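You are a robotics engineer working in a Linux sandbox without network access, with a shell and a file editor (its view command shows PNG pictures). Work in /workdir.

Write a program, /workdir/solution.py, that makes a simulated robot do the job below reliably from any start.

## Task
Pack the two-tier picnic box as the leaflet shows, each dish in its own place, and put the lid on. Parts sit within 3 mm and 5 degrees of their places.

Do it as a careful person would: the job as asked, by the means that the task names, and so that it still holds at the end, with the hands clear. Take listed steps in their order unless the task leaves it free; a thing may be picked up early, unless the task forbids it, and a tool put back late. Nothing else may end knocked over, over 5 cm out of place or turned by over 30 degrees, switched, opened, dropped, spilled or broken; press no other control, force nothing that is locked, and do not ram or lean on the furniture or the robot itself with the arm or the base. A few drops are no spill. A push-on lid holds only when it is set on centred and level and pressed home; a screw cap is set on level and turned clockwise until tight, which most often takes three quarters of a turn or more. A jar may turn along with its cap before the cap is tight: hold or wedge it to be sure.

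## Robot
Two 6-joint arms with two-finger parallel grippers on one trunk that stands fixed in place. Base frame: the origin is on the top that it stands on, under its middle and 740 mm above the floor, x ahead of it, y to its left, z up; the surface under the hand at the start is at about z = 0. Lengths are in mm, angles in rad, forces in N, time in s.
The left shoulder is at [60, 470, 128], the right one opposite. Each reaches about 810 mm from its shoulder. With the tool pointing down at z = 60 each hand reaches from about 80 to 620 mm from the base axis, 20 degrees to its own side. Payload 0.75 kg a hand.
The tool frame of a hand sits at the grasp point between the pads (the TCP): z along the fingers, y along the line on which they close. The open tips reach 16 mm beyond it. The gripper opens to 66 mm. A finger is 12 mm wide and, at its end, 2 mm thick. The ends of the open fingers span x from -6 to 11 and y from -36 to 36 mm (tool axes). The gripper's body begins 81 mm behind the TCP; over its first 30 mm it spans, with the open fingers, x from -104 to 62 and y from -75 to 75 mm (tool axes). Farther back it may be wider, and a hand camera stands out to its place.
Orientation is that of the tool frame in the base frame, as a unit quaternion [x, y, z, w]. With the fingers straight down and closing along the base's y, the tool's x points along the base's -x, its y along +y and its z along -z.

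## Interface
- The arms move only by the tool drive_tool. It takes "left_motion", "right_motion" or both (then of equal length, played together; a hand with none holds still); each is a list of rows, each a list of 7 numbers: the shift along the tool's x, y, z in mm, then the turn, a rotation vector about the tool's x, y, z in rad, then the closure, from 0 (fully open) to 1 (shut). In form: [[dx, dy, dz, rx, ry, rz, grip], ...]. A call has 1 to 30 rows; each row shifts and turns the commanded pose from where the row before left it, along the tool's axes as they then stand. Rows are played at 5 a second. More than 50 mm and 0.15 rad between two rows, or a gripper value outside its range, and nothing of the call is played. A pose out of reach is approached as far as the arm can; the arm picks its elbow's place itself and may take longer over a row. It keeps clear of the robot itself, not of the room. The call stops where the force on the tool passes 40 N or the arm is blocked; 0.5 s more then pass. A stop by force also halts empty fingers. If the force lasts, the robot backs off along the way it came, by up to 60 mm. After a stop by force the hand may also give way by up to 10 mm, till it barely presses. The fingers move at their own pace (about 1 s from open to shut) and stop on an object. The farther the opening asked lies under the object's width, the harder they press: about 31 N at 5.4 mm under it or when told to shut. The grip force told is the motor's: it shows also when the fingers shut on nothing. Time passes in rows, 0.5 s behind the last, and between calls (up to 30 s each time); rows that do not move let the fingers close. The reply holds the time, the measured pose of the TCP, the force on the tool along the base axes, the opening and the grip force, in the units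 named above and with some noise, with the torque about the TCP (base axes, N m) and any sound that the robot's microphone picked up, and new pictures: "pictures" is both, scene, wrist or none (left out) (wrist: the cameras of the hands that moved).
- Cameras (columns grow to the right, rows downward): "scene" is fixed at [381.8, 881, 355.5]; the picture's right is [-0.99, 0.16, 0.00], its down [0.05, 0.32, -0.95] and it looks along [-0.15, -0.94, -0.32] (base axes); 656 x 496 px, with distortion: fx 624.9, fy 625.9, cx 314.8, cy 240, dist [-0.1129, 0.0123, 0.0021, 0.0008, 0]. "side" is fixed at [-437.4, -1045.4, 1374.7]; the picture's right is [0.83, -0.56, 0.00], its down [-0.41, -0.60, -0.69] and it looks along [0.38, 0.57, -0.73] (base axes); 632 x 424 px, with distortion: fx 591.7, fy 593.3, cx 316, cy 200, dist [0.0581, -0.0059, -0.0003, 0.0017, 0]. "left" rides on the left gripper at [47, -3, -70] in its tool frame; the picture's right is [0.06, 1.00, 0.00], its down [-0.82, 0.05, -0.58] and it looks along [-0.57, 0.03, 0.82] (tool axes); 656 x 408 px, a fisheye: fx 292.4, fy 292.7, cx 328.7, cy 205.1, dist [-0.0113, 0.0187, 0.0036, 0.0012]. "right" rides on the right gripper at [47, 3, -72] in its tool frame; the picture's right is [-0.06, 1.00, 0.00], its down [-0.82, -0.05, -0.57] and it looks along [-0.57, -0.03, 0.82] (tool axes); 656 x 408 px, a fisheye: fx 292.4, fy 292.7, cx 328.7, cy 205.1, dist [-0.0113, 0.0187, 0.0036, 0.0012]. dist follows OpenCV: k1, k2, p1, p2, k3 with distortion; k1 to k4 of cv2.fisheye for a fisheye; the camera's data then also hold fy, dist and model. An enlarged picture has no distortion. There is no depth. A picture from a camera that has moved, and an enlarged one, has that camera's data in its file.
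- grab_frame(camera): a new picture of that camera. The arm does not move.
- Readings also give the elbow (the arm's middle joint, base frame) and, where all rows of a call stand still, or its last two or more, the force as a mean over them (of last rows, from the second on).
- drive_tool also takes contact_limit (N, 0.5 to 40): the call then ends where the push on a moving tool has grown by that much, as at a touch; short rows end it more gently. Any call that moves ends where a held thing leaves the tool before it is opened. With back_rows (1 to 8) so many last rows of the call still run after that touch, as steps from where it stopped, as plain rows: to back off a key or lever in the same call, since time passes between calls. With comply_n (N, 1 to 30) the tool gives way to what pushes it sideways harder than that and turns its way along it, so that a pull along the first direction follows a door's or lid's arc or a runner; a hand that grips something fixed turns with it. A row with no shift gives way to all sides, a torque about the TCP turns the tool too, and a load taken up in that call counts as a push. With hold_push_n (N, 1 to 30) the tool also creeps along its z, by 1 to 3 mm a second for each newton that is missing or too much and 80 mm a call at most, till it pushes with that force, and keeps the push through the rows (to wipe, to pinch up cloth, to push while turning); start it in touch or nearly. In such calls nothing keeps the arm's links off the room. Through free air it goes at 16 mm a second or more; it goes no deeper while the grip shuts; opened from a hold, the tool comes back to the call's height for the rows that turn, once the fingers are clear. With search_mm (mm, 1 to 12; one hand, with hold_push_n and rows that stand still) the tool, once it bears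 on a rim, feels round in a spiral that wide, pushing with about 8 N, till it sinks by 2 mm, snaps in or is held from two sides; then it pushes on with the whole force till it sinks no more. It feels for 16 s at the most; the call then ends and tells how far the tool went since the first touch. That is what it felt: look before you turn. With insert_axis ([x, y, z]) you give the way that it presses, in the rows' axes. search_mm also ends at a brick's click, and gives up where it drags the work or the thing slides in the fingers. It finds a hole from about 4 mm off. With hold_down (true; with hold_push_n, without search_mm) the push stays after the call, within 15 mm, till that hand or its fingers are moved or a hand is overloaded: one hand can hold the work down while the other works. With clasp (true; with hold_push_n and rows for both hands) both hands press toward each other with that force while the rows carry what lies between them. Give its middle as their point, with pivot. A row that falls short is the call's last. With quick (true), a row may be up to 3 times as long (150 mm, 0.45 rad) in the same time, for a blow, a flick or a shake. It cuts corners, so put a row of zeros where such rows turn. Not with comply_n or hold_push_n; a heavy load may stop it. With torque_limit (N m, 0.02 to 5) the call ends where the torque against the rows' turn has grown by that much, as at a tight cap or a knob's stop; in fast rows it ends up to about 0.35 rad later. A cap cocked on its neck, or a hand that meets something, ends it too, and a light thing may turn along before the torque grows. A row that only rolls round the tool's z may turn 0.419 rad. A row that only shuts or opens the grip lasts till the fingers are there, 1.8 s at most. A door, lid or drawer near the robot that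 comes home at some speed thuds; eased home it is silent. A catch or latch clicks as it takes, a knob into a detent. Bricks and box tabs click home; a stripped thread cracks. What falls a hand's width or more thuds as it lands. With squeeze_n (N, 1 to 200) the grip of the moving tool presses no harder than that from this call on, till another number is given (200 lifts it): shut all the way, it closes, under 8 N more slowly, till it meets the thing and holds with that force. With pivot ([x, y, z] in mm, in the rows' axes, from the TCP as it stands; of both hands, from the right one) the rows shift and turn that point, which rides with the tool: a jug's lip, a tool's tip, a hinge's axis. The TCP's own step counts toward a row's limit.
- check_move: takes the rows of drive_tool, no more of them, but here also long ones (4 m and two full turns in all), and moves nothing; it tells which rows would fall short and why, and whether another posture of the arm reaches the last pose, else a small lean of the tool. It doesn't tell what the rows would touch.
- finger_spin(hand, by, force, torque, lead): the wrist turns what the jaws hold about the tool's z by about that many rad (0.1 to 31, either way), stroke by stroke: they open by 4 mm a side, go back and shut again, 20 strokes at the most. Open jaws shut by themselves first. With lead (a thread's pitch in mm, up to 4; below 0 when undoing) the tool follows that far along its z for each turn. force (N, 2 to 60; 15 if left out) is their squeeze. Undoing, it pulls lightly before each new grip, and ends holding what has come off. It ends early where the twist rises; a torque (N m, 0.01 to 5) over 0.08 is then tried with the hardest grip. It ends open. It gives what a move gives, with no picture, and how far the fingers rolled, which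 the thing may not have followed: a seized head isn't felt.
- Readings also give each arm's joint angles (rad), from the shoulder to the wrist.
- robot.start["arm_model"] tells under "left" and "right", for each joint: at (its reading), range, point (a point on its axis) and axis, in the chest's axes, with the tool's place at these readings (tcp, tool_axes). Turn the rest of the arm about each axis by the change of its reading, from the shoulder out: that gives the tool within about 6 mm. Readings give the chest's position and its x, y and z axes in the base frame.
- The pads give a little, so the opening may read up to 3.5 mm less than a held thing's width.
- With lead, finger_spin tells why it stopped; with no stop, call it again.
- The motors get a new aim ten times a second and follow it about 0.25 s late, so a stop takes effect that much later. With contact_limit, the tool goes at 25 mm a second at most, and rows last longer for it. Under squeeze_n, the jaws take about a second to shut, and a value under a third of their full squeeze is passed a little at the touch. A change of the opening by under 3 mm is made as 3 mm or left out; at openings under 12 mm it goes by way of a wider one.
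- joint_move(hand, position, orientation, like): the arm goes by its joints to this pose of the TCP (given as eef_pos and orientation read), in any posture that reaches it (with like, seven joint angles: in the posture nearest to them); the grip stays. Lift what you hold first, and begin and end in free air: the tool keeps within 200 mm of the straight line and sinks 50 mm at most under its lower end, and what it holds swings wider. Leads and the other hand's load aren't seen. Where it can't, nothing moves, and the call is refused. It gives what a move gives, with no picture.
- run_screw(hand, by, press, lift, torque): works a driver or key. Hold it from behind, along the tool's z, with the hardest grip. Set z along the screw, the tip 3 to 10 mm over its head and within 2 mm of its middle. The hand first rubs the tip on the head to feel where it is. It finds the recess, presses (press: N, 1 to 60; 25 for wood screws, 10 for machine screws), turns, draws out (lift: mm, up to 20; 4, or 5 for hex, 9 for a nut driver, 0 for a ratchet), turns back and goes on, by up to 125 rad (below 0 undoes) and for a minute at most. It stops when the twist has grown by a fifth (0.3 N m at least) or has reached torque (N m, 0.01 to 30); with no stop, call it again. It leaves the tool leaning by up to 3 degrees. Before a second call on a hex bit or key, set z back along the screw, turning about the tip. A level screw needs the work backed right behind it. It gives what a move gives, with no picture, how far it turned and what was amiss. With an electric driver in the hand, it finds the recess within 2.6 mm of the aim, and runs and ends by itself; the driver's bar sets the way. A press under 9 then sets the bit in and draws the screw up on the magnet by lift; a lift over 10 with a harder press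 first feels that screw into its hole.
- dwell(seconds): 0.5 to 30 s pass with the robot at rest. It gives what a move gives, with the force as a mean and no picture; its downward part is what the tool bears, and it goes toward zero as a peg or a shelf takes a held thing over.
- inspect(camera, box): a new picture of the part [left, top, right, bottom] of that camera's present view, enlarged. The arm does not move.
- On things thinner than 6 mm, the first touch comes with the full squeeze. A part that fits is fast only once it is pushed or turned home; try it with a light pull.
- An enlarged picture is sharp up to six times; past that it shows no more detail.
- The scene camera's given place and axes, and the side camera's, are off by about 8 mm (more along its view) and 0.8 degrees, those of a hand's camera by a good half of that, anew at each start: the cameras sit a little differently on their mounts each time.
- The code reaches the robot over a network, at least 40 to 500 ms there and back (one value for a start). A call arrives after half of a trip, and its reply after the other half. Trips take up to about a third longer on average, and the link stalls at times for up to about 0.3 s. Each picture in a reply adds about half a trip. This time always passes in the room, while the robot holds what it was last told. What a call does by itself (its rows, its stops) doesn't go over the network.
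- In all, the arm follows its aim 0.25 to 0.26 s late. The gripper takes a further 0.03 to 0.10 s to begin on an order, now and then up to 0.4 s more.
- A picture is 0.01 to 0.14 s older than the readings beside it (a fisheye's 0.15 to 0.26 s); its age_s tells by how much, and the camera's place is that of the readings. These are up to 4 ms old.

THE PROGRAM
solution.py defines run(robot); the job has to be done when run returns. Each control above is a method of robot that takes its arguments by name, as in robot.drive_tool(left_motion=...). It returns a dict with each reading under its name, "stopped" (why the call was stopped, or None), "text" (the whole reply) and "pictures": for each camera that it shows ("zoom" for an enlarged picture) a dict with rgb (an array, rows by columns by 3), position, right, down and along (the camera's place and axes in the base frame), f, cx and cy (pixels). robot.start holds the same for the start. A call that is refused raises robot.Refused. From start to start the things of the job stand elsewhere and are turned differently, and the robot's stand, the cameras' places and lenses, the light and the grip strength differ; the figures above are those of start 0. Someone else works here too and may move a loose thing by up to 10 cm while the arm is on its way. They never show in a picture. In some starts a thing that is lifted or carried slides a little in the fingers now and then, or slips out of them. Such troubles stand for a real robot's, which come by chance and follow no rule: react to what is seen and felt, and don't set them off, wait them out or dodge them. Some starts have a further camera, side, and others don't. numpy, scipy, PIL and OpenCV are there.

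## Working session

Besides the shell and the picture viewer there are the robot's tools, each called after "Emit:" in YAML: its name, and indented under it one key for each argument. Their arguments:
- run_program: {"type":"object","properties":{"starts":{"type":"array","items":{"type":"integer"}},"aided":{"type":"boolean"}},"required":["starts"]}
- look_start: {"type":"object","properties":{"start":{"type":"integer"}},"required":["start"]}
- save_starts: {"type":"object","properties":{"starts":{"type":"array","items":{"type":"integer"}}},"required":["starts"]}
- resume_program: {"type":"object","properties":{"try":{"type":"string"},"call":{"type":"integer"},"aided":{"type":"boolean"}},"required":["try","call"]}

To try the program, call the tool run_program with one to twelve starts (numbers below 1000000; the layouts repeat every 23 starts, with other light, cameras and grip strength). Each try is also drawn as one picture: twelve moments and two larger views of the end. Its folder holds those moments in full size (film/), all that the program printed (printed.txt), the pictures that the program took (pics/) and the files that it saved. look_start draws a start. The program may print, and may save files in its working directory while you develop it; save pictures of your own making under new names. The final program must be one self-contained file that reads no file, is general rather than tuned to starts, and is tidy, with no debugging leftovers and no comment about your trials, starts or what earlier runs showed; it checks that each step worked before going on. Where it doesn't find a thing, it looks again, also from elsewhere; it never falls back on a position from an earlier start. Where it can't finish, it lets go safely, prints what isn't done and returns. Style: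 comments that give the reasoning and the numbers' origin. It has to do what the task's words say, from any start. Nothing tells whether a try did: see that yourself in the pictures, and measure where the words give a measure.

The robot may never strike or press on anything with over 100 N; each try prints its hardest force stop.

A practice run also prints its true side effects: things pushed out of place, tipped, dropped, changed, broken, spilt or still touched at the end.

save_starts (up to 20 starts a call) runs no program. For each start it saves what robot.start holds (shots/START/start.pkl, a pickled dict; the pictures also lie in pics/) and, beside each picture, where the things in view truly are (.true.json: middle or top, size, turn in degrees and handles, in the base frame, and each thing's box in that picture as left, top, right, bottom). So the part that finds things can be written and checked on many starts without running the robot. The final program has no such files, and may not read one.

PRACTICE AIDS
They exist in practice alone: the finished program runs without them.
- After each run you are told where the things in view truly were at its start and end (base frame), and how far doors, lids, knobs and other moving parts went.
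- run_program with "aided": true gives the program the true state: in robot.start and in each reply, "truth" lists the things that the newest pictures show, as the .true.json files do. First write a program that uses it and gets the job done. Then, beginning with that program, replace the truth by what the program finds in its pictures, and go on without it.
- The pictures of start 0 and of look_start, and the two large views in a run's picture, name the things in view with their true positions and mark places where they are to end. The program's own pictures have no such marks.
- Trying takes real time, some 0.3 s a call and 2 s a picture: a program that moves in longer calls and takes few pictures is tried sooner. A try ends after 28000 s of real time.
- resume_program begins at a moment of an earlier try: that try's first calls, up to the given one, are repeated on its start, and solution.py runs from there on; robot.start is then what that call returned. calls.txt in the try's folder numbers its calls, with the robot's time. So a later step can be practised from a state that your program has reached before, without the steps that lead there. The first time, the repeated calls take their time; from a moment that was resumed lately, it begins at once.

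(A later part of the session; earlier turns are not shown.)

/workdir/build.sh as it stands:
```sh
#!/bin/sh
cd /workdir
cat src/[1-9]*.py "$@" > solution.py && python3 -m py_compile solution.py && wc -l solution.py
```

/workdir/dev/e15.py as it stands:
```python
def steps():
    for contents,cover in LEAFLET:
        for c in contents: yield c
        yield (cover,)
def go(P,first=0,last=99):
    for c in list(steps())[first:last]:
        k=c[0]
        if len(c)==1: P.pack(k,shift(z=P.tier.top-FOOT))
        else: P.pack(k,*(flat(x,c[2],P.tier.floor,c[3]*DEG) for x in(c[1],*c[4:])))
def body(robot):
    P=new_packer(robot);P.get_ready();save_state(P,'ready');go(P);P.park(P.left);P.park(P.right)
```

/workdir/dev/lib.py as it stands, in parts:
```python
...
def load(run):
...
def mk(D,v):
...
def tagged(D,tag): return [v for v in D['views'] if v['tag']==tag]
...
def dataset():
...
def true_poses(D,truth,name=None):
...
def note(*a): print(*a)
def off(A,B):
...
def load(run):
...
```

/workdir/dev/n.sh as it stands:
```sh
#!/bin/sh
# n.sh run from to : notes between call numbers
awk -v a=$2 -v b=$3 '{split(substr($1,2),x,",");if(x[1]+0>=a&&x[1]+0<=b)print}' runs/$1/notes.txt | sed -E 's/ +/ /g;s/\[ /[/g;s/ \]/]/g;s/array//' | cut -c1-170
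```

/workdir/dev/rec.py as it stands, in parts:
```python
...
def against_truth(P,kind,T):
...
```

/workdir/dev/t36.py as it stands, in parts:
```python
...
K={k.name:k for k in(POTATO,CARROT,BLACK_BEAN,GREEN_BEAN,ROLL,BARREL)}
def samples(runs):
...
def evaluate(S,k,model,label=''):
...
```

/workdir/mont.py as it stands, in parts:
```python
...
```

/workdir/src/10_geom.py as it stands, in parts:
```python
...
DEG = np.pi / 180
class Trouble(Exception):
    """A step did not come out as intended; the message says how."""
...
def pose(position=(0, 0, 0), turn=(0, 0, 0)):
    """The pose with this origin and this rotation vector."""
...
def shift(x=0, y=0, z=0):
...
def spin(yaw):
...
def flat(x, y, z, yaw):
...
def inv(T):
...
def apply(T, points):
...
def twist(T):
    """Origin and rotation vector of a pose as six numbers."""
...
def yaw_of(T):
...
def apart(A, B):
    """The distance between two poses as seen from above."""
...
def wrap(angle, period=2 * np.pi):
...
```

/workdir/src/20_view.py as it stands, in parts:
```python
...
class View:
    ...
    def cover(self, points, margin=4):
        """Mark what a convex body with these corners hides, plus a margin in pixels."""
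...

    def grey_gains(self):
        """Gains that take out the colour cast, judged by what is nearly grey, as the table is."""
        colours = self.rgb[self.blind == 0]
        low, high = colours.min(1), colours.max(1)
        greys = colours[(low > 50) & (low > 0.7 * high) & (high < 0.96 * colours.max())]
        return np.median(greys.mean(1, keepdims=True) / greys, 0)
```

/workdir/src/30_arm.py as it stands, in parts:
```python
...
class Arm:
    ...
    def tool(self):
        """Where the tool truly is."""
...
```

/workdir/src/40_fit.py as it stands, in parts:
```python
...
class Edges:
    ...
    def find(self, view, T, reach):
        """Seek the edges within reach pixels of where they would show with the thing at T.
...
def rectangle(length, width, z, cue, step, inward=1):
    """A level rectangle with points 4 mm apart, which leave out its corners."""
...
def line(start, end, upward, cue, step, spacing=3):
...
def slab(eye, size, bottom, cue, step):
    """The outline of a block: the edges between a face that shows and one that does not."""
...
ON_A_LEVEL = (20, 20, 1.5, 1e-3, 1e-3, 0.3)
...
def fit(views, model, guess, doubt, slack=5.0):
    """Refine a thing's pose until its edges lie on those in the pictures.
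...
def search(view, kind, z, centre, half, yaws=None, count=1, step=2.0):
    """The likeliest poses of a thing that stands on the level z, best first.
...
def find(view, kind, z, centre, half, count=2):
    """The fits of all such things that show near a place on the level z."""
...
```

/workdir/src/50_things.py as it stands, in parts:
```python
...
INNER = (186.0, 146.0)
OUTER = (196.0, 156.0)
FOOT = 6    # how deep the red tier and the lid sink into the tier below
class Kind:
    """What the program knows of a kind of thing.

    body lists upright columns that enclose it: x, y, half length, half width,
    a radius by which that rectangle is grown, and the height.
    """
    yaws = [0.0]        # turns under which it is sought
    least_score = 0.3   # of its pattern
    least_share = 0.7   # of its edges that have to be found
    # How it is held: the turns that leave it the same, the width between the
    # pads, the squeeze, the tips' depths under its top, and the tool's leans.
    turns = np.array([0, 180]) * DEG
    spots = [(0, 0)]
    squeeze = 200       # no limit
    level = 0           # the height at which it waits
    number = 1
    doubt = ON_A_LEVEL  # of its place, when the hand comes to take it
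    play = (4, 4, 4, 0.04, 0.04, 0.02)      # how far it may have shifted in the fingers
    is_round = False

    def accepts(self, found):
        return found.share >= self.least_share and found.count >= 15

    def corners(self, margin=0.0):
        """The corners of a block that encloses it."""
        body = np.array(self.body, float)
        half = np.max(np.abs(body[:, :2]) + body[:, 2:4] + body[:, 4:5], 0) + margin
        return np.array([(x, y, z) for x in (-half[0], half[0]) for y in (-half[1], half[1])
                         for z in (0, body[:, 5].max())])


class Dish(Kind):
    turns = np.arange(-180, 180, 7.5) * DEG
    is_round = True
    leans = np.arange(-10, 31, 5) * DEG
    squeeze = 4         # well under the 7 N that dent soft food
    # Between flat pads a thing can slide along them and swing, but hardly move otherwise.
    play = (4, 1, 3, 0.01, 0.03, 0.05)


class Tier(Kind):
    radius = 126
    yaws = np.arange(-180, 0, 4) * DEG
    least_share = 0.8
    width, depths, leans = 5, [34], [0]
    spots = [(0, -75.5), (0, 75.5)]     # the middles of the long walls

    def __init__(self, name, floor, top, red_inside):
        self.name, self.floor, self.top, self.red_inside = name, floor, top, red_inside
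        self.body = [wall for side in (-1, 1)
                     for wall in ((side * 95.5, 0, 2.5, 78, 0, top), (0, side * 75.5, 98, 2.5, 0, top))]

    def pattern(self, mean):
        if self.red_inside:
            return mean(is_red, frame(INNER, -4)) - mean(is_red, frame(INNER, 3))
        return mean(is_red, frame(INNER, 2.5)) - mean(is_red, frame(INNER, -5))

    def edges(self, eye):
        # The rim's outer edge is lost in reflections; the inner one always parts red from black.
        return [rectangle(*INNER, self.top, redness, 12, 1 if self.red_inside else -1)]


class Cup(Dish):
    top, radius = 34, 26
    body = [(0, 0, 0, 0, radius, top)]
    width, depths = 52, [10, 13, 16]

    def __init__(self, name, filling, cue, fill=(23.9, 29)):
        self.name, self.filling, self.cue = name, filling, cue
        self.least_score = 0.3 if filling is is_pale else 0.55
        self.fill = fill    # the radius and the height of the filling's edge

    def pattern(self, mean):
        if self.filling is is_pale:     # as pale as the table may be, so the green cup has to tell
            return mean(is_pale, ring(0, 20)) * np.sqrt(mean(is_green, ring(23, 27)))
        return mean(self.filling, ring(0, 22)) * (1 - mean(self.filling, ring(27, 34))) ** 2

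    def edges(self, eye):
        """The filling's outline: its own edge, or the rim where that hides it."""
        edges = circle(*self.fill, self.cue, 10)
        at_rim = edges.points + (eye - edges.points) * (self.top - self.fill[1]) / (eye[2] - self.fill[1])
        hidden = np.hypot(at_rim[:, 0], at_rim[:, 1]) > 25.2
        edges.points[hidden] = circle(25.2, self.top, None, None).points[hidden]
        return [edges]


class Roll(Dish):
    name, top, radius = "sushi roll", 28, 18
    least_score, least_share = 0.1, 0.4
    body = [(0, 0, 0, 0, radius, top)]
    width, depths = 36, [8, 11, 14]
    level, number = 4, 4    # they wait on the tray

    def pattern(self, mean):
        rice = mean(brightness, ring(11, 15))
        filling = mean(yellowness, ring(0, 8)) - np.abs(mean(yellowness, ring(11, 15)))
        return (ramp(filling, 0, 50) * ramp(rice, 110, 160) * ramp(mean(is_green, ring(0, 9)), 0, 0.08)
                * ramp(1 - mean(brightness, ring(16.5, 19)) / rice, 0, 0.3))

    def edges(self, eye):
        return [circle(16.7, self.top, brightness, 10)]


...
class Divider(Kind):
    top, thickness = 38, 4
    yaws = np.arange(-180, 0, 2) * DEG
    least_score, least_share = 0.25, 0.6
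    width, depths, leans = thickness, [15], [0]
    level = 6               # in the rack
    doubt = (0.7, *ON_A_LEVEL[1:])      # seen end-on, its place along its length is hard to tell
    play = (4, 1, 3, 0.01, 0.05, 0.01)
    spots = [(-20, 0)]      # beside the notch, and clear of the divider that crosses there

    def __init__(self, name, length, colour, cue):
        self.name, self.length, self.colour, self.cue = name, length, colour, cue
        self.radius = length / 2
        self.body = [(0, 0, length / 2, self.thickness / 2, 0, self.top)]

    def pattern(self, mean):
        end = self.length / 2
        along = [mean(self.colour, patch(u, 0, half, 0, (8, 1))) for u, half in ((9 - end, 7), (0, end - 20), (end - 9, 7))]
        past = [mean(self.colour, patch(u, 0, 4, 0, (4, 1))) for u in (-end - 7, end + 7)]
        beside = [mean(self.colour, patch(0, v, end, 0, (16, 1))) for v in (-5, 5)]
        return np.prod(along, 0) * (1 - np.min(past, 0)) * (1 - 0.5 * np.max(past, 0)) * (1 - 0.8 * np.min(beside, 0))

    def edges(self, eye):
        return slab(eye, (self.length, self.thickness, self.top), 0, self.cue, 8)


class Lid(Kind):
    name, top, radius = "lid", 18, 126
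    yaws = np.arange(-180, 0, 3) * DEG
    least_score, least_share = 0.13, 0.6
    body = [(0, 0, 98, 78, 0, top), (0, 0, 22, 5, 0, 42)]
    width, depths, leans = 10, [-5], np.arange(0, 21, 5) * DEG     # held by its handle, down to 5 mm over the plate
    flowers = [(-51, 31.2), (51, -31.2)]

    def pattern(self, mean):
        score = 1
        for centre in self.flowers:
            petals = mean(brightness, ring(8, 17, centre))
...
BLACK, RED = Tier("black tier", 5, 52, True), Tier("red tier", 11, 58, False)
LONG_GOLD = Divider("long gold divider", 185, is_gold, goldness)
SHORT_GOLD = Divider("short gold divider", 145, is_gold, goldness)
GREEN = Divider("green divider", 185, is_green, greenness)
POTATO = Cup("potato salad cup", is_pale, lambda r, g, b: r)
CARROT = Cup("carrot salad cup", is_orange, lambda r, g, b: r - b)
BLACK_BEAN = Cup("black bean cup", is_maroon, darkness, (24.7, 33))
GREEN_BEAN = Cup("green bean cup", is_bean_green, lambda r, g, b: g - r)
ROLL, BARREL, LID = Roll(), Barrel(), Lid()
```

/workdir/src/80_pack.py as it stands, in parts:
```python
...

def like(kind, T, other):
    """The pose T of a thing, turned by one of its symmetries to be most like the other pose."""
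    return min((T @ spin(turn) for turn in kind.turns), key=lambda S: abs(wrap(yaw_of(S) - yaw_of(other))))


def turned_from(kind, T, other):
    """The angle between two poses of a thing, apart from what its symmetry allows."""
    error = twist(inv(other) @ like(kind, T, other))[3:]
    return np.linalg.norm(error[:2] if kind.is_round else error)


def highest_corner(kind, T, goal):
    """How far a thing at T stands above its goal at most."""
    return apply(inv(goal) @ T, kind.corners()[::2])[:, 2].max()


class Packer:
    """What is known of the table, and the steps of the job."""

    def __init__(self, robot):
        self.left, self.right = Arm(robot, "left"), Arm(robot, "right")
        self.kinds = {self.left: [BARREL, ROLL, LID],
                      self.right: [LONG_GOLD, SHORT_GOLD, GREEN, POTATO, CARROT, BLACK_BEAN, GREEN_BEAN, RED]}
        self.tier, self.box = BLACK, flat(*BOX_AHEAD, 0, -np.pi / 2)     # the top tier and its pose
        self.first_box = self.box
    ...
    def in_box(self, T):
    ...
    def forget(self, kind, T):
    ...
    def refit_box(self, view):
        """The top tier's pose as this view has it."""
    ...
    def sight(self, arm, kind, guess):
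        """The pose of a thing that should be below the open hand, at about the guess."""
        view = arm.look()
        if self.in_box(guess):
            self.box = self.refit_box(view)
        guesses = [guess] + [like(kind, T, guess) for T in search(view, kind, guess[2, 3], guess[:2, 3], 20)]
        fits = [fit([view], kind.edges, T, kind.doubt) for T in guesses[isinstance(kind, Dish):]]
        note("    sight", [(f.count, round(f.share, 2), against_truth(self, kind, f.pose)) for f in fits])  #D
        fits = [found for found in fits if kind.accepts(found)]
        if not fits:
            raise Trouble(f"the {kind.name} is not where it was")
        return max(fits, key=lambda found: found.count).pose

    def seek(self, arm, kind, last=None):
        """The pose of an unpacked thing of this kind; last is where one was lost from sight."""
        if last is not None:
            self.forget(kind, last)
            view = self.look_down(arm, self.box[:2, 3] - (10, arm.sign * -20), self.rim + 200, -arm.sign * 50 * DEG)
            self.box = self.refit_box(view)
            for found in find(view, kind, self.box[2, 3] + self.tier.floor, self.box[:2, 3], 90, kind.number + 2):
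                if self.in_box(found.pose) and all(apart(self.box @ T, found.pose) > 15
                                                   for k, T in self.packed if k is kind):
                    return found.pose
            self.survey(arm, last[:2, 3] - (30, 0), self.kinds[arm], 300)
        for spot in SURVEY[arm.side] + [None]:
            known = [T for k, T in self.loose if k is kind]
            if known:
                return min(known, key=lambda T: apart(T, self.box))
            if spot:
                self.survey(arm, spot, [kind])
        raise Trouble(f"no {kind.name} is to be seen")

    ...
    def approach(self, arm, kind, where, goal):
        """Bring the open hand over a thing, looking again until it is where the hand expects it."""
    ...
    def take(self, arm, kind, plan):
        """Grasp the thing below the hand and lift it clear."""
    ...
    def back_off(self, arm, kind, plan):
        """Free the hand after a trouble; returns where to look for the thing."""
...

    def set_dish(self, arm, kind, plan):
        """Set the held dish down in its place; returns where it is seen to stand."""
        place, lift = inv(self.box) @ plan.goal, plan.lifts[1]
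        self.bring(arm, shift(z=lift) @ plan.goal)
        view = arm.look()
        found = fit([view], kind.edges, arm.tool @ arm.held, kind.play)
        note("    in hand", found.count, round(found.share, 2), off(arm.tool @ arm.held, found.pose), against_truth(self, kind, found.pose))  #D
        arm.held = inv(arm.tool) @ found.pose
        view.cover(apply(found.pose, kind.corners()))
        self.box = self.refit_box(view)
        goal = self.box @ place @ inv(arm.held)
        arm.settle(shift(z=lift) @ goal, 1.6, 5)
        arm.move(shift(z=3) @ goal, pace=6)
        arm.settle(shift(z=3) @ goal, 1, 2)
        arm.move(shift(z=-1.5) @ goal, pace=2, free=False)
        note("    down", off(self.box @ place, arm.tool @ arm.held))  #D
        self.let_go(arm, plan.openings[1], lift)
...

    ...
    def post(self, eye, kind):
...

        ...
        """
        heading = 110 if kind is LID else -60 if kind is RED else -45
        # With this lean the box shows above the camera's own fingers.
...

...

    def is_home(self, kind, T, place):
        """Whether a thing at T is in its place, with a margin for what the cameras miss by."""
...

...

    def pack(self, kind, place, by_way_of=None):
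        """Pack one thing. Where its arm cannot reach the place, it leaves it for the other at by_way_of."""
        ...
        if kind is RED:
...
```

View /workdir/v/a.png

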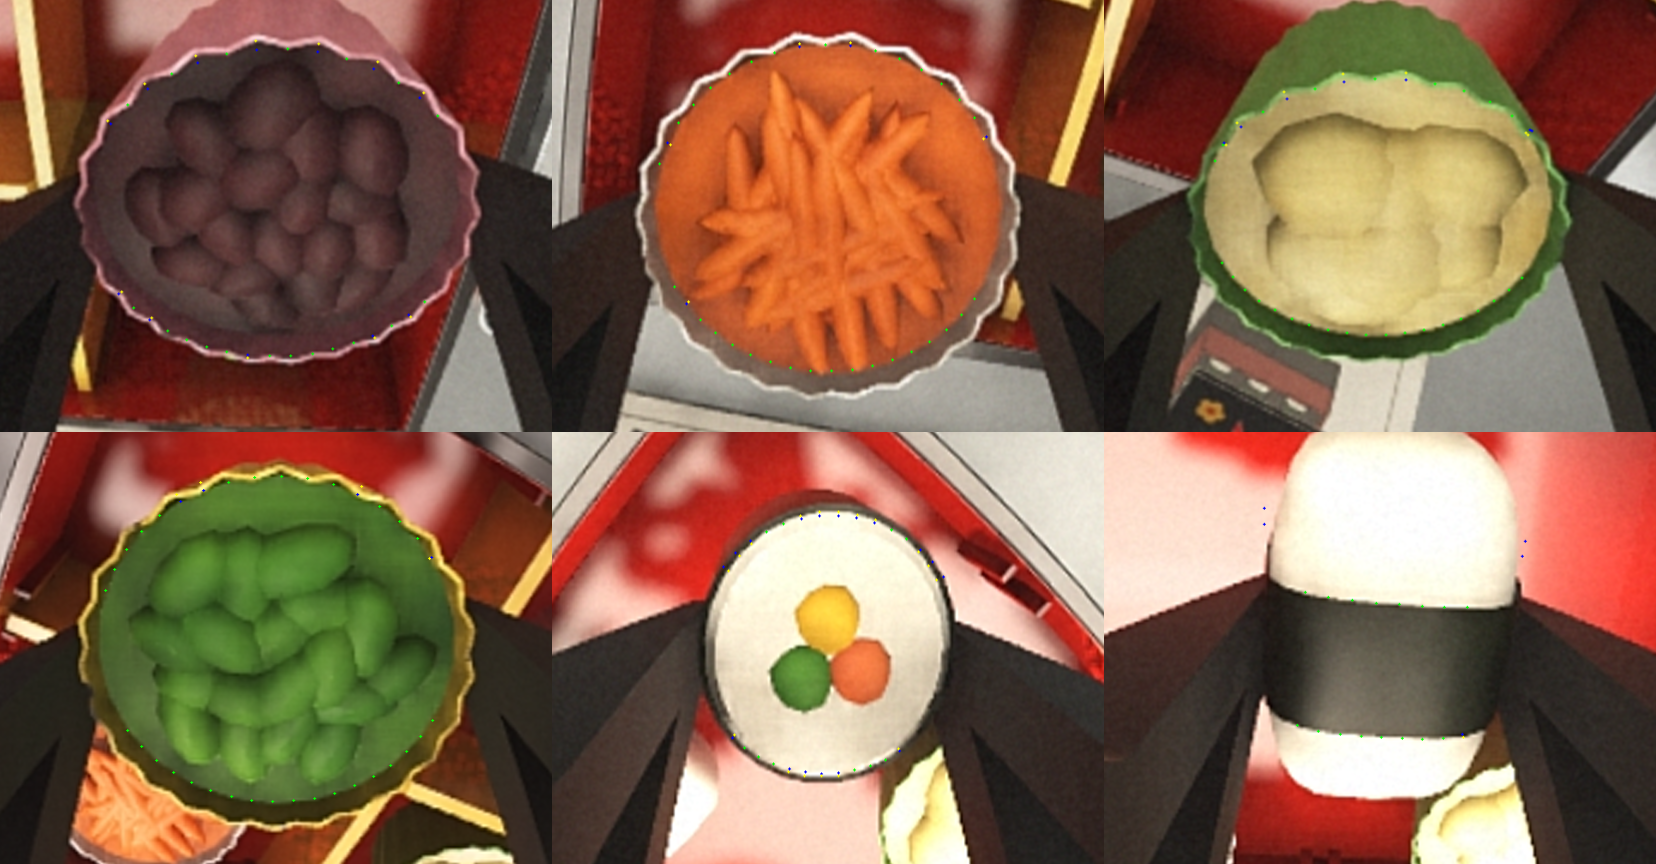

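```bash
cd /workdir && dev/n.sh 024_start3 160 178 | grep -v plan; sed -i 's/> 25.2$/> 25.6/; s/circle(25.2, self.top/circle(25.6, self.top/; s/is_pale, lambda r, g, b: r)/is_pale, lambda r, g, b: r - 0.8 * g)/' src/50_things.py; cat > dev/t39.py <<'E'
__name__='x';exec(open('dev/t36.py').read())
S=samples(['015','023_start12','024_start3','024_start13'])
for k in K.values(): evaluate(S,k,k.edges)
for k,typ,w,T,v in S:
    if typ=='hand': w.blind[:]=0
for k in K.values(): evaluate([s for s in S if s[1]=='hand'],k,k.edges)
E
python3 dev/t39.py
```

```text
[161,v43] sight [(48, 1.0, 'err[0.4 -0.9 -0.3 0.]')]
[163,v43] at grasp [0.8 1.4]
[164,v43] width 49.7 4.5
[167,v44] in hand 21 0.68 [-0.3 0.4 6.7 -0.1 -2.7 0.] err[-1.1 -0.8 6.3 0.]
[167,v44] box 73 1.0 [0. 0.1 -0.4 -0. 0. 0.1]
[173,v44] down [-0. 0.1 -2.2 -0.1 -0.1 -0.1]
[177,v45] box 86 1.0 [0. 0.1 0. 0. -0.1 -0.1]
[177,v45] sight [(48, 1.0, 'err[-0.7 -0.4 0.2 0.]')]
[177,v45] result [-1. 2.1 0.2 -0.1 0. 1.]
[177,v45] STATE green bean cup 0 177
potato salad cup   | table4 [-1.  -0.4 -0. ] sd[0.8 1.5 0.3] 0.97 | hand12 [ 0.1  0.6 -1.9] sd[0.4 0.5 0.4] 0.84 | box20 [-1.   0.6  0.2] sd[0.3 0.4 0.2] 1.00
carrot salad cup   | table3 [-0.  -0.8  0.6] sd[0.9 2.3 0.9] 0.97 | hand4 [-0.2  0.8 -1.8] sd[1.  0.3 0.9] 0.88 | box5 [-0.7  0.2  1. ] sd[0.5 0.6 0.5] 1.00
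black bean cup     | table2 [-1.4 -1.1 -0.5] sd[0.1 0.5 0.2] 0.92 | hand2 [-1.3  0.3 -1. ] sd[0.5 0.  0.2] 0.75 | box2 [-0.9 -0.3 -0.7] sd[0.  0.1 0.1] 0.95
green bean cup     | table1 [-0.4 -0.9 -0.2] sd[0. 0. 0.] 1.00 | hand1 [-3.2 -0.2  7.7] sd[0. 0. 0.] 0.56 | box1 [-0.8 -0.   0.3] sd[0. 0. 0.] 1.00
sushi roll         | table1 [0.1 1.1 2.6] sd[0. 0. 0.] 1.00 | hand1 [0.4 0.4 0.7] sd[0. 0. 0.] 0.67 | box1 [0.2 0.  1.9] sd[0. 0. 0.] 0.92
rice barrel        | table1 [-0.3 -0.4  7.3] sd[0. 0. 0.] 0.72 | hand1 [0.7 0.3 1. ] sd[0. 0. 0.] 0.80 | box1 [-0.7  0.2  5. ] sd[0. 0. 0.] 0.78
potato salad cup   | hand12 [ 0.6  0.6 -2.5] sd[0.4 0.5 0.3] 0.89
carrot salad cup   | hand4 [ 0.   0.7 -2.5] sd[0.9 0.3 0.7] 0.84
black bean cup     | hand2 [-0.7  0.4 -1.4] sd[0.2 0.1 0.3] 0.67
green bean cup     | hand1 [-0.  -0.4 -2. ] sd[0. 0. 0.] 0.96
sushi roll         | hand1 [ 1.3  0.7 -2. ] sd[0. 0. 0.] 0.23
rice barrel        | hand1 [ 0.9 -0.2  0.6] sd[0. 0. 0.] 0.54
```

```bash
cd /workdir && cat > dev/t39.py <<'E'
__name__='x';exec(open('dev/t36.py').read())
S=[s for s in samples(['015','023_start12','024_start3','024_start13']) if s[1]=='hand']
S=[(k,t,w,(w.tool@v['held'])@shift(*apply(inv(w.tool@v['held']),T[:3,3])),v) for k,t,w,T,v in S]
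for k,typ,w,T,v in S: w.blind[:]=0
def sq(k,sx,sy):
    def m(eye):
        E=k.edges(eye)
        for e in E: e.points=e.points*(sx,sy,1)
        return E
    return m
for k in K.values():
    print([v['width'] for kk,t,w,T,v in S if kk is k])
    for sx,sy in(((1,.97),(1,.95),(1.015,.95)) if isinstance(k,Cup) else((1,.88),(1.03,.88),(1.05,.88),(1.03,.92)) if k is ROLL else((1,1),(1,.93))): evaluate(S,k,sq(k,sx,sy),str((sx,sy)))
E
python3 dev/t39.py
```

```text
[48.4, 49.0, 48.8, 48.8, 49.1, 49.1, 48.6, 49.0, 49.8, 48.8, 49.0, 49.5]
potato salad cup  (1, 0.97) | hand12 [-1.1  0.5 -0.9] sd[0.4 0.5 0.4] 0.93
potato salad cup  (1, 0.95) | hand12 [-2.   0.6  0.1] sd[0.5 0.5 0.3] 0.90
potato salad cup  (1.015, 0.95) | hand12 [-1.4  0.6 -0.4] sd[0.6 0.5 0.3] 0.85
[48.0, 49.3, 49.1, 49.1]
carrot salad cup  (1, 0.97) | hand4 [-0.6  0.6 -1. ] sd[1.  0.4 0.7] 0.96
carrot salad cup  (1, 0.95) | hand4 [-1.1  0.7  0. ] sd[1.  0.4 0.7] 0.92
carrot salad cup  (1.015, 0.95) | hand4 [-0.9  0.7 -0.5] sd[1.1 0.4 0.6] 0.89
[49.7, 50.1]
black bean cup    (1, 0.97) | hand2 [-2.3  0.4 -0. ] sd[0.1 0.1 0.2] 0.76
black bean cup    (1, 0.95) | hand2 [-2.8  0.4  0.6] sd[0.  0.1 0.3] 0.69
black bean cup    (1.015, 0.95) | hand2 [-2.3  0.4  0.1] sd[0.  0.2 0.2] 0.62
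[49.7]
green bean cup    (1, 0.97) | hand1 [-0.8 -0.4 -0.5] sd[0. 0. 0.] 0.83
green bean cup    (1, 0.95) | hand1 [-2.3 -0.2  1.3] sd[0. 0. 0.] 0.81
green bean cup    (1.015, 0.95) | hand1 [-2.  -0.3  0.7] sd[0. 0. 0.] 0.88
[30.8]
sushi roll        (1, 0.88) | hand1 [-0.1 -0.1  2.3] sd[0. 0. 0.] 0.88
sushi roll        (1.03, 0.88) | hand1 [0.5 0.  0.5] sd[0. 0. 0.] 0.85
sushi roll        (1.05, 0.88) | hand1 [ 0.9  0.4 -0.9] sd[0. 0. 0.] 0.79
sushi roll        (1.03, 0.92) | hand1 [ 0.8  0.3 -0.5] sd[0. 0. 0.] 0.88
[30.0]
rice barrel       (1, 1) | hand1 [ 0.4 -0.2  1. ] sd[0. 0. 0.] 0.54
rice barrel       (1, 0.93) | hand1 [-0.7 -0.9  2.9] sd[0. 0. 0.] 0.48
```

```bash
cd /workdir && python3 - <<'E'
p='src/50_things.py';s=open(p).read()
s=s.replace('''        self.least_score = 0.3 if filling is is_pale else 0.55
''','')
s=s.replace('''    def corners(self, margin=0.0):
        """The corners of a block that encloses it."""
        body = np.array(self.body, float)
        half = np.max(np.abs(body[:, :2]) + body[:, 2:4] + body[:, 4:5], 0) + margin
''','''    def locate(self, view, guess):
        """Its fit in a close view in which it should stand at about the guess, or None."""
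        fits = [fit([view], self.edges, self.like(T, guess), ON_A_LEVEL)
                for T in search(view, self, guess[2, 3], guess[:2, 3], 20)]
        fits = [found for found in fits if self.accepts(found)]
        # Reflections can spoil its pattern; then nearly all its edges have to tell.
        found = fit([view], self.edges, guess, ON_A_LEVEL)
        if found.share > 0.8 and self.accepts(found):
            fits.append(found)
        return max(fits, key=lambda found: found.count, default=None)

    def like(self, T, other):
        """Its pose T, turned by one of its symmetries to be most like the other pose."""
        return min((T @ spin(turn) for turn in self.turns), key=lambda S: abs(wrap(yaw_of(S) - yaw_of(other))))

    def angle_between(self, T, other):
        """The angle between two of its poses, apart from what its symmetry allows."""
        error = twist(inv(other) @ self.like(T, other))[3:]
        return np.linalg.norm(error[:2] if self.is_round else error)

    def highest_corner(self, T, goal):
        """How far it stands above its goal at most, when at T."""
        return apply(inv(goal) @ T, self.corners()[::2])[:, 2].max()

    def corners(self):
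        """The corners of a block that encloses it; every second one is on its underside."""
        body = np.array(self.body, float)
        half = np.max(np.abs(body[:, :2]) + body[:, 2:4] + body[:, 4:5], 0)
''')
s=s.replace('''    doubt = ON_A_LEVEL  # of its place, when the hand comes to take it
''','')
s=s.replace('''    doubt = (0.7, *ON_A_LEVEL[1:])      # seen end-on, its place along its length is hard to tell
''','')
s=s.replace('''    play = (4, 1, 3, 0.01, 0.03, 0.05)
''','''    play = (4, 1, 3, 0.01, 0.03, 0.05)
    squash = (1, 1, 1)  # its size between the pads over its own size

    def held_edges(self, eye):
        edges = self.edges(eye)
        for each in edges:
            each.points *= self.squash
        return edges
''')
s=s.replace("    width, depths = 52, [10, 13, 16]\n","    width, depths, squash = 52, [10, 13, 16], (1, 0.97, 1)\n")
s=s.replace("    width, depths = 36, [8, 11, 14]\n","    width, depths, squash = 36, [8, 11, 14], (1.03, 0.9, 1)\n")
s=s.replace('''        # The rim's outer edge is lost in reflections; the inner one always parts red from black.
        return [rectangle(*INNER, self.top, redness, 12, 1 if self.red_inside else -1)]
''','''        # The rim's inner edge always parts red from black. A black outside is lost in reflections.
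        if self.red_inside:
            return [rectangle(*INNER, self.top, redness, 12)]
        return ([rectangle(*np.subtract(INNER, 0.6), self.top, redness, 12, -1)]
                + slab(eye, (*np.subtract(OUTER, 0.3), self.top - FOOT), FOOT, redness, 12))
''')
s=s.replace("    least_share = 0.8\n    width, depths, leans = 5","    least_share = 0.65\n    width, depths, leans = 5")
s=s.replace("spots = [(-20, 0)]  ","spots = [(-24, 0)]  ")
s=s.replace('''        return slab(eye, (self.length, self.thickness, self.top), 0, self.cue, 8)
''','''        return slab(eye, (self.length, self.thickness, self.top), 0, self.cue, 8)

    def ends(self, eye):
        return [line((x, -1, self.top), (x, 1, self.top), (-x, 0, 0), self.cue, 15, 0.5)
                for x in (-self.length / 2, self.length / 2)]

    def locate(self, view, guess):
        # The hand sees it end-on; then only the far end tells where it stands lengthwise.
        found = fit([view], self.edges, guess, (0.01, *ON_A_LEVEL[1:]))
        by_end = fit([view], self.ends, found.pose, (20, 1e-3, 1e-3, 1e-5, 1e-5, 1e-5), slack=10)
        if by_end.count >= 3:
            found.pose = by_end.pose
        return found if self.accepts(found) else None
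''')
open(p,'w').write(s)

p='src/20_view.py';s=open(p).read()
s=s.replace('''    def grey_gains''','''    def uncovered(self):
        """The same view with nothing marked as hidden."""
        view = copy(self)
        view.blind = np.zeros_like(self.blind)
        return view

    def grey_gains''')
open(p,'w').write(s)
p='src/10_geom.py';s=open(p).read();s="from copy import copy\n"+s;open(p,'w').write(s)

p='src/80_pack.py';s=open(p).read()
a=s.index("def like(kind");b=s.index("class Packer:");s=s[:a]+s[b:]
import re
s=re.sub(r"\blike\((\w+), ",r"\1.like(",s);s=s.replace("turned_from(kind, ","kind.angle_between(").replace("highest_corner(kind, ","kind.highest_corner(")
a=s.index("        guesses = [guess] +");b=s.index("    def seek(")
s=s[:a]+'''        found = kind.locate(view, guess)
        if found is None:
            raise Trouble("it is not where it was")
        note("    sight", found.count, round(found.share, 2), against_truth(self, kind, found.pose))  #D
        return found.pose

'''+s[b:]
s=s.replace('''            self.box = self.refit_box(view)
            for found in find(view, kind, self.box[2, 3] + self.tier.floor, self.box[:2, 3], 90, kind.number + 2):
                if self.in_box(found.pose) and all(apart(self.box @ T, found.pose) > 15
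                                                   for k, T in self.packed if k is kind):
                    return found.pose
''','''            self.box = self.refit_box(view)
            for packed, place in self.packed:
                view.cover(apply(self.box @ place, packed.corners() * (0.8, 0.8, 1))[1::2], 2)
            for found in find(view, kind, self.box[2, 3] + self.tier.floor, self.box[:2, 3], 90):
                if self.in_box(found.pose):
                    return found.pose
''')
s=s.replace('''        found = fit([view], kind.edges, arm.tool @ arm.held, kind.play)
''','''        # The fingers hide nothing of what is between them.
        found = fit([view.uncovered()], kind.held_edges, arm.tool @ arm.held, kind.play)
''')
s=s.replace("heading = 110 if kind is LID else -60 if kind is RED else -45","heading = -45 if isinstance(kind, Divider) else -110 * eye.sign")
s=s.replace('''    def set_dish(self, arm, kind, plan):
        """Set the held dish down in its place; returns where it is seen to stand."""
''','''    def set_dish(self, arm, kind, plan):
        """Set the held dish down; returns where it is seen to stand."""
''')
a=s.index("    def is_home(");b=s.index("    def pack(self")
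s=s[:a]+'''    def is_home(self, kind, T, place, tolerance):
        """Whether a thing at T is in its place; the tolerance is that of a dish, in mm."""
        goal = self.box @ place
        if isinstance(kind, Dish):
            return apart(T, goal) < tolerance and kind.angle_between(T, goal) < 3 * DEG
        # A part that has gone down cannot be off sideways: the box has given way instead.
        return apart(T, goal) < 4 and kind.highest_corner(T, goal) < 3

    def move_to_place(self, arm, kind, place, where=None):
        """Take a thing to its place in the top tier's frame, trying again after any trouble."""
        last, aim = None, place
        # Of the 3 mm allowed, about 1 is left for what the cameras miss by.
        for tolerance in np.linspace(1.6, 2.6, 7):
            plan = None
            try:
                where = self.seek(arm, kind, last) if where is None else where
                plan = self.approach(arm, kind, where, self.box @ aim)
                self.take(arm, kind, plan)
                self.forget(kind, plan.start)
                where = (self.set_dish if isinstance(kind, Dish) else self.set_part)(arm, kind, plan)
                note("  result", off(self.box @ place, kind.like(where, self.box @ place)))  #D
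                if self.is_home(kind, where, place, tolerance):
                    return where
                if isinstance(kind, Dish):
                    # About half of a small miss comes again in the next try.
                    miss = (inv(self.box) @ where - place)[:2, 3]
                    aim = shift(*np.clip(-miss / 2, -1.2, 1.2)) @ aim
            except Trouble as trouble:
                print(f"{kind.name}: {trouble}")
                note("  TROUBLE", trouble)  #D
                last, where = where if plan is None else self.back_off(arm, kind, plan), None
        raise Trouble(f"the {kind.name} is not in its place")

'''+s[b:]
open(p,'w').write(s)
E
grep -n "like(\|highest_corner\|angle_between" src/80_pack.py | cut -c1-140
cat > dev/t40.py <<'E'
exec(open('dev/lib.py').read())
KS=[LONG_GOLD,SHORT_GOLD,GREEN]
for r in('021','022','023_start12','024_start3','024_start12','024_start13'):
    D=load(r);S=next(iter(D['states'].values()));O=S['packer']['first_box']@inv(flat(340,0,0,-np.pi/2))
    for v in D['views']:
        for k in KS:
            if v['tag']==k.name and v['side']=='right' and v['picture']['f']<300 and v['tool'][0,3]<230 and v['tool'][2,3]<120:
                t=[t for t in v['truth'] if t['name']==k.name][0];T=O@flat(*t['centre'][:2],6,t['yaw']*DEG);w=mk(D,v)
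                print(r,k.name,[(f.count,round(f.share,2),off(T,f.pose)[:3]) if f else None for f in(k.locate(w,T@shift(x)) for x in(-7,0,7))])
from collections import Counter
C=Counter();R=[]
for D in dataset():
    for v in tagged(D,'survey'):
        if v['side']!='right': continue
        w=mk(D,v);w.cover(apply(D['tier'],BLACK.corners()))
        for k in(POTATO,CARROT,BLACK_BEAN,GREEN_BEAN,RED):
            T=[T for n,T in true_poses(D,v['truth'],k.name)]
            for f in find(w,k,0,w.pose[:2,3]+(30,0),200,3):
                ok=bool(T) and apart(T[0],f.pose)<8;C[k.name,ok]+=1
                if k is RED: R.append((ok,round(f.share,2),round(f.pose[2,3],1)))
print(C,R)
E
python3 dev/t40.py
```

```text
159:            if apart(where, plan.start) < 6 and kind.angle_between(where, plan.start) < 6 * DEG:
282:        if kind.highest_corner(self.watch(arm, kind), at_rim) > -2:
288:            if kind.highest_corner(arm.tool @ arm.held, self.box @ place) > height + 6.5:
307:        return kind.highest_corner(self.watch(arm, kind), goal) < FOOT - 2
337:            return apart(T, goal) < tolerance and kind.angle_between(T, goal) < 3 * DEG
339:        return apart(T, goal) < 4 and kind.highest_corner(T, goal) < 3
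353:                note("  result", off(self.box @ place, kind.like(where, self.box @ place)))  #D
377:            self.box = RED.like(levelled(where, BLACK.top - FOOT), self.box)
021 long gold divider [(109, np.float64(0.98), array([-5.2, -0.2, -3.9])), (87, np.float64(0.98), array([ 0.2, -0.3, -0.2])), (84, np.float64(0.99), array([ 6.2, -0.4,  4. ]))]
021 short gold divider [(92, np.float64(0.79), array([ 1.2, -0.4, -0.9])), (113, np.float64(0.97), array([ 1.1, -0.4, -1.4])), (91, np.float64(0.85), array([ 6.9, -0.5,  3.5]))]
022 short gold divider [(99, np.float64(0.85), array([ 1.4, -0.2, -5.2])), (113, np.float64(0.97), array([ 1.1, -0.4, -0.7])), (91, np.float64(0.86), array([ 6.6, -0.5,  4.1]))]
023_start12 long gold divider [(85, np.float64(0.98), array([-6. ,  0.3, -4.1])), (81, np.float64(0.98), array([0. , 0.2, 0.2])), (78, np.float64(0.96), array([5.9, 0.1, 4.3]))]
023_start12 short gold divider [(75, np.float64(0.65), array([-0.2,  0.2, -4.2])), (78, np.float64(1.0), array([-0.4,  0.2,  0.5])), (68, np.float64(0.93), array([-0.5,  0.2, -0.1]))]
024_start3 long gold divider [(90, np.float64(0.99), array([-5.8, -0.6, -4. ])), (86, np.float64(0.99), array([ 0.3, -0.7,  0.2])), (82, np.float64(0.99), array([ 6.3, -0.7,  4.2]))]
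024_start3 short gold divider [(98, np.float64(0.84), array([ 1. , -0.5, -5. ])), (113, np.float64(0.97), array([ 0.8, -0.7, -0.1])), (88, np.float64(0.8), array([ 0.7, -0.8,  4. ]))]
024_start12 long gold divider [(85, np.float64(0.98), array([-6.1,  0.5, -4.1])), (81, np.float64(0.98), array([0.1, 0.5, 0.1])), (79, np.float64(0.98), array([6.3, 0.4, 4.3]))]
024_start12 short gold divider [(108, np.float64(0.93), array([-0.6,  0.1, -0.2])), (98, np.float64(1.0), array([0.1, 0.1, 0.3])), (86, np.float64(0.97), array([-0.5,  0.1, -0.2]))]
024_start12 short gold divider [(68, np.float64(0.93), array([-0.1,  0.1, -0.1])), (70, np.float64(1.0), array([0.1, 0.1, 0.1])), (64, np.float64(0.96), array([-0.1,  0.1, -0.1]))]
024_start13 long gold divider [(80, np.float64(0.9), array([ 1.8, -1.7, -0.3])), (85, np.float64(0.98), array([ 0.5, -1.7, -1.2])), (81, np.float64(0.98), array([ 6.8, -1.8,  3.3]))]
024_start13 short gold divider [(70, np.float64(0.9), array([ 0.6, -1.4, -0.3])), (75, np.float64(0.96), array([ 0.6, -1.4, -0.1])), (68, np.float64(0.96), array([ 1.3, -1.4,  0.8]))]
Counter({('green bean cup', np.True_): 20, ('red tier', np.True_): 19, ('black bean cup', np.True_): 15, ('carrot salad cup', np.True_): 13, ('potato salad cup', np.True_): 13, ('black bean cup', np.False_): 2, ('red tier', np.False_): 1}) [(np.True_, np.float64(1.0), np.float64(-1.2)), (np.True_, np.float64(0.95), np.float64(-1.8)), (np.True_, np.float64(1.0), np.float64(-2.8)), (np.True_, np.float64(0.65), np.float64(-2.5)), (np.True_, np.float64(0.92), np.float64(-2.3)), (np.True_, np.float64(0.92), np.float64(-2.3)), (np.True_, np.float64(1.0), np.float64(-3.6)), (np.True_, np.float64(0.86), np.float64(-3.9)), (np.True_, np.float64(1.0), np.float64(-1.3)), (np.False_, np.float64(0.65), np.float64(0.1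)), (np.True_, np.float64(1.0), np.float64(-2.8)), (np.True_, np.float64(1.0), np.float64(-3.1)), (np.True_, np.float64(0.75), np.float64(-2.9)), (np.True_, np.float64(1.0), np.float64(-2.1)), (np.True_, np.float64(0.98), np.float64(-3.1)), (np.True_, np.float64(0.99), np.float64(-0.1)), (np.True_, np.float64(0.99), np.float64(-0.9)), (np.True_, np.float64(0.91), np.float64(-1.8)), (np.True_, np.float64(1.0), np.float64(1.3)), (np.True_, np.float64(1.0), np.float64(-0.9))]
```

```bash
cd /workdir && python3 - <<'E'
p='src/50_things.py';s=open(p).read()
s=s.replace("fit([view], self.edges, guess, (0.01, *ON_A_LEVEL[1:]))","fit([view], self.edges, guess, (1e-3, 20, 1e-3, 1e-5, 1e-5, 0.3))")
s=s.replace("    least_share = 0.65\n    width, depths, leans = 5","    least_share = 0.8\n    width, depths, leans = 5")
open(p,'w').write(s)
p='dev/t40.py';s=open(p).read()
s=s.replace("if k is RED: R.append((ok,round(f.share,2),round(f.pose[2,3],1)))","if not ok: R.append((k.name,f.count,round(float(f.share),2),f.pose[:2,3],[x[:2,3] for x in T],w.pose[:2,3]))")
s=s.replace("(f.count,round(f.share,2),off(T,f.pose)[:3])","(round(float(f.share),2),float(off(T,f.pose)[0]))")
open(p,'w').write(s)
E
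python3 dev/t40.py
```

```text
021 long gold divider [(0.92, 0.4), (0.99, 0.4), (0.96, 0.4)]
021 short gold divider [(0.78, 1.4), (0.95, 1.4), (0.81, 1.4)]
022 short gold divider [(0.8, 1.2), (0.97, 1.2), (0.81, 1.2)]
023_start12 long gold divider [(0.92, -0.2), (0.98, -0.2), (0.94, -0.2)]
023_start12 short gold divider [(0.6, -0.5), (1.0, -0.5), (0.93, -0.5)]
024_start3 long gold divider [(0.93, 0.1), (0.99, 0.1), (0.95, 0.0)]
024_start3 short gold divider [(0.78, 0.8), (0.97, 0.8), (0.77, 0.8)]
024_start12 long gold divider [(0.9, -0.1), (0.98, -0.1), (0.94, -0.1)]
024_start12 short gold divider [(0.91, -0.3), (1.0, -0.3), (0.97, -0.3)]
024_start12 short gold divider [(0.9, 0.0), (1.0, 0.0), (0.96, -0.0)]
024_start13 long gold divider [(0.9, 2.1), (0.94, 2.2), (0.96, 2.2)]
024_start13 short gold divider [(0.87, 0.7), (0.96, 0.7), (0.96, 0.7)]
Counter({('green bean cup', np.True_): 20, ('red tier', np.True_): 17, ('black bean cup', np.True_): 15, ('carrot salad cup', np.True_): 13, ('potato salad cup', np.True_): 13, ('black bean cup', np.False_): 2}) [('black bean cup', 20, 0.74, array([ 253.89, -147.99]), [array([ 263.66, -153.6 ])], array([139.04, -61.44])), ('black bean cup', 17, 0.74, array([ 303.86, -163.35]), [array([ 187.68, -157.17])], array([139.61, -58.84]))]
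```

```bash
cd /workdir && python3 - <<'E'
p='src/50_things.py';s=open(p).read()
s=s.replace("found.count >= 15","found.count >= self.least_count")
s=s.replace("    least_share = 0.7   # of its edges that have to be found\n","    least_share = 0.7   # of its edge points in view that have to be found\n    least_count = 15\n")
s=s.replace("    top, radius = 34, 26\n","    top, radius, least_count = 34, 26, 30\n")
open(p,'w').write(s)
E
cat > dev/sum.py <<'E'
import sys,glob,re,pickle,numpy as np
def judge(T):
    g=lambda n:[t for t in T if n in t['name']]
    L,S=g('long gold')[0],g('short gold')[0];c=(np.array(L['centre'][:2])+S['centre'][:2])/2;a=np.radians(L['yaw']%180-180)
    out=f"box {c} {np.degrees(a):.0f};";worst=0
    def err(t,x,y,z,c,a):
        e=np.array(t['centre'])-(c[0]+x*np.cos(a)-y*np.sin(a),c[1]+x*np.sin(a)+y*np.cos(a),z);return np.linalg.norm(e)
    E=[err(L,0,0,24,c,a),err(S,0,0,24,c,a)]+[err(g(n)[0],x,y,22,c,a) for n,x,y in(('potato',-47.5,37.5),('carrot',47.5,37.5),('black bean',-47.5,-37.5),('green bean',47.5,-37.5))]+[err(g('red')[0],0,0,75,c,a)]
    R=g('red')[0];c=R['centre'];a=np.radians(R['yaw']%180-180)
    E+=[err(g('green div')[0],0,0,76,c,a)]+[min(err(t,x,-37.5,72,c,a) for t in g('barrel')) for x in(58,0,-58)]+[min(err(t,x,37.5,71,c,a) for t in g('roll')) for x in(66,22,-22,-66)]+[err(g('lid')[0],0,0,119,c,a)]
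    return out+' '.join(f'{e:.1f}' for e in E)+f" | barrel yaw {[int(t['yaw']) for t in g('barrel')]} tilts {[t['tilt'] for t in T if t.get('tilt')]}"
for d in sorted(glob.glob(f'runs/{sys.argv[1]}*')):
    print('==',d);out='';N=open(d+'/notes.txt').read().split('\n')
    for l in N:
        b=l.split('] ',1)[-1].strip()
        if b.startswith('calibrated'): out+=re.sub(' +',' ',b)+'\n'
        if b.startswith('plan'): out+='p'
        if b.startswith('box') and 0: out+='.'
        if b.startswith('result'): v=[float(x) for x in re.findall(r'-?\d+\.?\d*',b)];out+=f'({v[0]:g},{v[1]:g},{v[2]:g})'
        if b.startswith('watch'): out+='w'
        if b.startswith('unsettled'): out+='u'
        if b.startswith('TROUBLE'): out+=f' !{l.split(",")[0][1:]}:{b[8:60]}! '
        if b.startswith('STATE') and 'ready' not in b: out+=' '+''.join(w[0] for w in b.split()[1:-2]).upper()+b.split()[-1]+'; '
    print(out[:1500])
    try:
        D=pickle.load(open(d+'/log.pkl','rb'));T={}
        for t in [x[3]['truth'] for x in D['log'] if x[3].get('truth')]:
            for n in {a['name'] for a in t}:
                same=[a for a in t if a['name']==n]
                if len(same)>=len(T.get(n,[])): T[n]=same
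        if T: print(judge(sum(T.values(),[])))
    except Exception as e: print(repr(e))
E
./build.sh dev/rec.py dev/e15.py
```

```text
1626 solution.py
```

Emit:
run_program:
  starts: [13,14]
  aided: true

```text
start 13: the program ran to its end; ended at 673 s after 364 calls; force stops 0; side effects: none; picture: runs/025_start13/film.png
truly, at the start (base frame, mm): red tier middle [354.0, -263.0, 29.0], turned -104.0 degrees; black lid middle [139.0, 250.0, 21.0], turned -96.0 degrees; long gold divider middle [152.0, 9.0, 25.0], turned -70.0 degrees; short gold divider middle [189.0, 22.0, 25.0], turned -70.0 degrees; green divider middle [114.0, -4.0, 25.0], turned -70.0 degrees; black bean cup middle [200.0, -150.0, 17.0], turned 69.0 degrees; green bean cup middle [105.0, -221.0, 17.0], turned 81.0 degrees; potato salad cup middle [185.0, -255.0, 17.0], turned 65.0 degrees; carrot salad cup middle [136.0, -351.0, 17.0], turned 109.0 degrees; rice barrel middle [295.0, 188.0, 19.0], turned -87.0 degrees; rice barrel middle [295.0, 263.0, 19.0], turned -94.0 degrees; rice barrel middle [296.0, 338.0, 19.0], turned -89.0 degrees; sushi roll middle [373.0, 166.0, 18.0], turned 89.0 degrees; sushi roll middle [374.0, 230.0, 18.0], turned 159.0 degrees; sushi roll middle [375.0, 294.0, 18.0], turned -131.0 degrees; sushi roll middle [375.0, 358.0, 18.0], turned -61.0 degrees
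truly, at the end (base frame, mm): red tier middle [339.0, 1.0, 75.0], turned -90.0 degrees; black lid middle [139.0, 250.0, 21.0], turned -96.0 degrees; long gold divider middle [340.0, 1.0, 24.0], turned -90.0 degrees; short gold divider middle [339.0, 1.0, 24.0], turned 180.0 degrees; green divider middle [339.0, 1.0, 76.0], turned -90.0 degrees; black bean cup middle [304.0, 48.0, 22.0], turned 8.0 degrees; green bean cup middle [303.0, -47.0, 22.0], turned 29.0 degrees; potato salad cup middle [378.0, 49.0, 22.0], turned 38.0 degrees; carrot salad cup middle [378.0, -48.0, 22.0], turned 50.0 degrees; rice barrel middle [301.0, -56.0, 72.0], turned -91.0 degrees; rice barrel middle [301.0, 1.0, 72.0], turned -90.0 degrees; rice barrel middle [296.0, 336.0, 19.0], turned -88.0 degrees; sushi roll middle [373.0, 166.0, 18.0], turned 89.0 degrees; sushi roll middle [374.0, 230.0, 18.0], turned 159.0 degrees; sushi roll middle [375.0, 294.0, 18.0], turned -131.0 degrees; sushi roll middle [375.0, 358.0, 18.0], turned -61.0 degrees
short gold divider: the right arm was stopped: stopped in row 7 (right hand): the held thing left the tool; the commanded pose is now the measured one
rice barrel: the left arm was stopped: stopped in row 5 (left hand): the held thing left the tool; the commanded pose is now the measured one
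rice barrel: it is not where it was
rice barrel: the left arm has no grasp that takes the rice barrel to its place
rice barrel: the left arm has no grasp that takes the rice barrel to its place
rice barrel: the left arm has no grasp that takes the rice barrel to its place
rice barrel: the left arm has no grasp that takes the rice barrel to its place
rice barrel: the left arm has no grasp that takes the rice barrel to its place
;P.get_ready();save_state(P,'ready');go(P);P.park(P.left);P.park(P.right)
                                                            ~~^^^
  File "solution.py", line 1624, in go
    else: P.pack(k,*(flat(x,c[2],P.tier.floor,c[3]*DEG) for x in(c[1],*c[4:])))
          ~~~~~~^^^^^^^^^^^^^^^^^^^^^^^^^^^^^^^^^^^^^^^^^^^^^^^^^^^^^^^^^^^^^^^
  File "solution.py", line 1523, in pack
    where = self.move_to_place(arm, kind, place, where)
  File "solution.py", line 1515, in move_to_place
    raise Trouble(f"the {kind.name} is not in its place")
<run_path>.Trouble: the rice barrel is not in its place

start 14: the program ran to its end; ended at 1115 s after 637 calls; force stops 0; side effects: none; picture: runs/025_start14/film.png
truly, at the start (base frame, mm): red tier middle [357.0, -244.0, 29.0], turned -88.0 degrees; black lid middle [169.0, 258.0, 21.0], turned -89.0 degrees; long gold divider middle [127.0, 6.0, 25.0], turned -99.0 degrees; short gold divider middle [166.0, 0.0, 25.0], turned -99.0 degrees; green divider middle [87.0, 12.0, 25.0], turned -99.0 degrees; black bean cup middle [125.0, -139.0, 17.0], turned 61.0 degrees; green bean cup middle [93.0, -308.0, 17.0], turned 112.0 degrees; potato salad cup middle [211.0, -276.0, 17.0], turned 89.0 degrees; carrot salad cup middle [219.0, -363.0, 17.0], turned 99.0 degrees; rice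 barrel middle [333.0, 217.0, 19.0], turned -83.0 degrees; rice barrel middle [329.0, 292.0, 19.0], turned -90.0 degrees; rice barrel middle [325.0, 367.0, 19.0], turned -85.0 degrees; sushi roll middle [413.0, 200.0, 18.0], turned 93.0 degrees; sushi roll middle [410.0, 264.0, 18.0], turned 163.0 degrees; sushi roll middle [406.0, 328.0, 18.0], turned -127.0 degrees; sushi roll middle [403.0, 392.0, 18.0], turned -57.0 degrees
truly, at the end (base frame, mm): red tier middle [339.0, 1.0, 75.0], turned -90.0 degrees; black lid middle [339.0, 1.0, 119.0], turned -91.0 degrees; long gold divider middle [340.0, 2.0, 24.0], turned -90.0 degrees; short gold divider middle [339.0, 2.0, 24.0], turned 180.0 degrees; green divider middle [340.0, 1.0, 76.0], turned -90.0 degrees; black bean cup middle [303.0, 49.0, 22.0], turned -13.0 degrees; green bean cup middle [303.0, -45.0, 22.0], turned 67.0 degrees; potato salad cup middle [378.0, 48.0, 22.0], turned 66.0 degrees; carrot salad cup middle [378.0, -46.0, 22.0], turned 77.0 degrees; rice barrel middle [302.0, -55.0, 72.0], turned -91.0 degrees; rice barrel middle [301.0, 2.0, 72.0], turned -89.0 degrees; rice barrel middle [302.0, 60.0, 72.0], turned -89.0 degrees; sushi roll middle [376.0, -65.0, 71.0], turned -167.0 degrees; sushi roll middle [378.0, -20.0, 71.0], turned 140.0 degrees; sushi roll middle [377.0, 24.0, 71.0], turned -144.0 degrees; sushi roll middle [377.0, 68.0, 71.0], turned -133.0 degrees
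green divider: the right arm was stopped: out of reach
sushi roll: the fingers did not close on it
sushi roll: the fingers did not close on it
sushi roll: the fingers did not close on it
sushi roll: the fingers did not close on it
sushi roll: the fingers did not close on it
```

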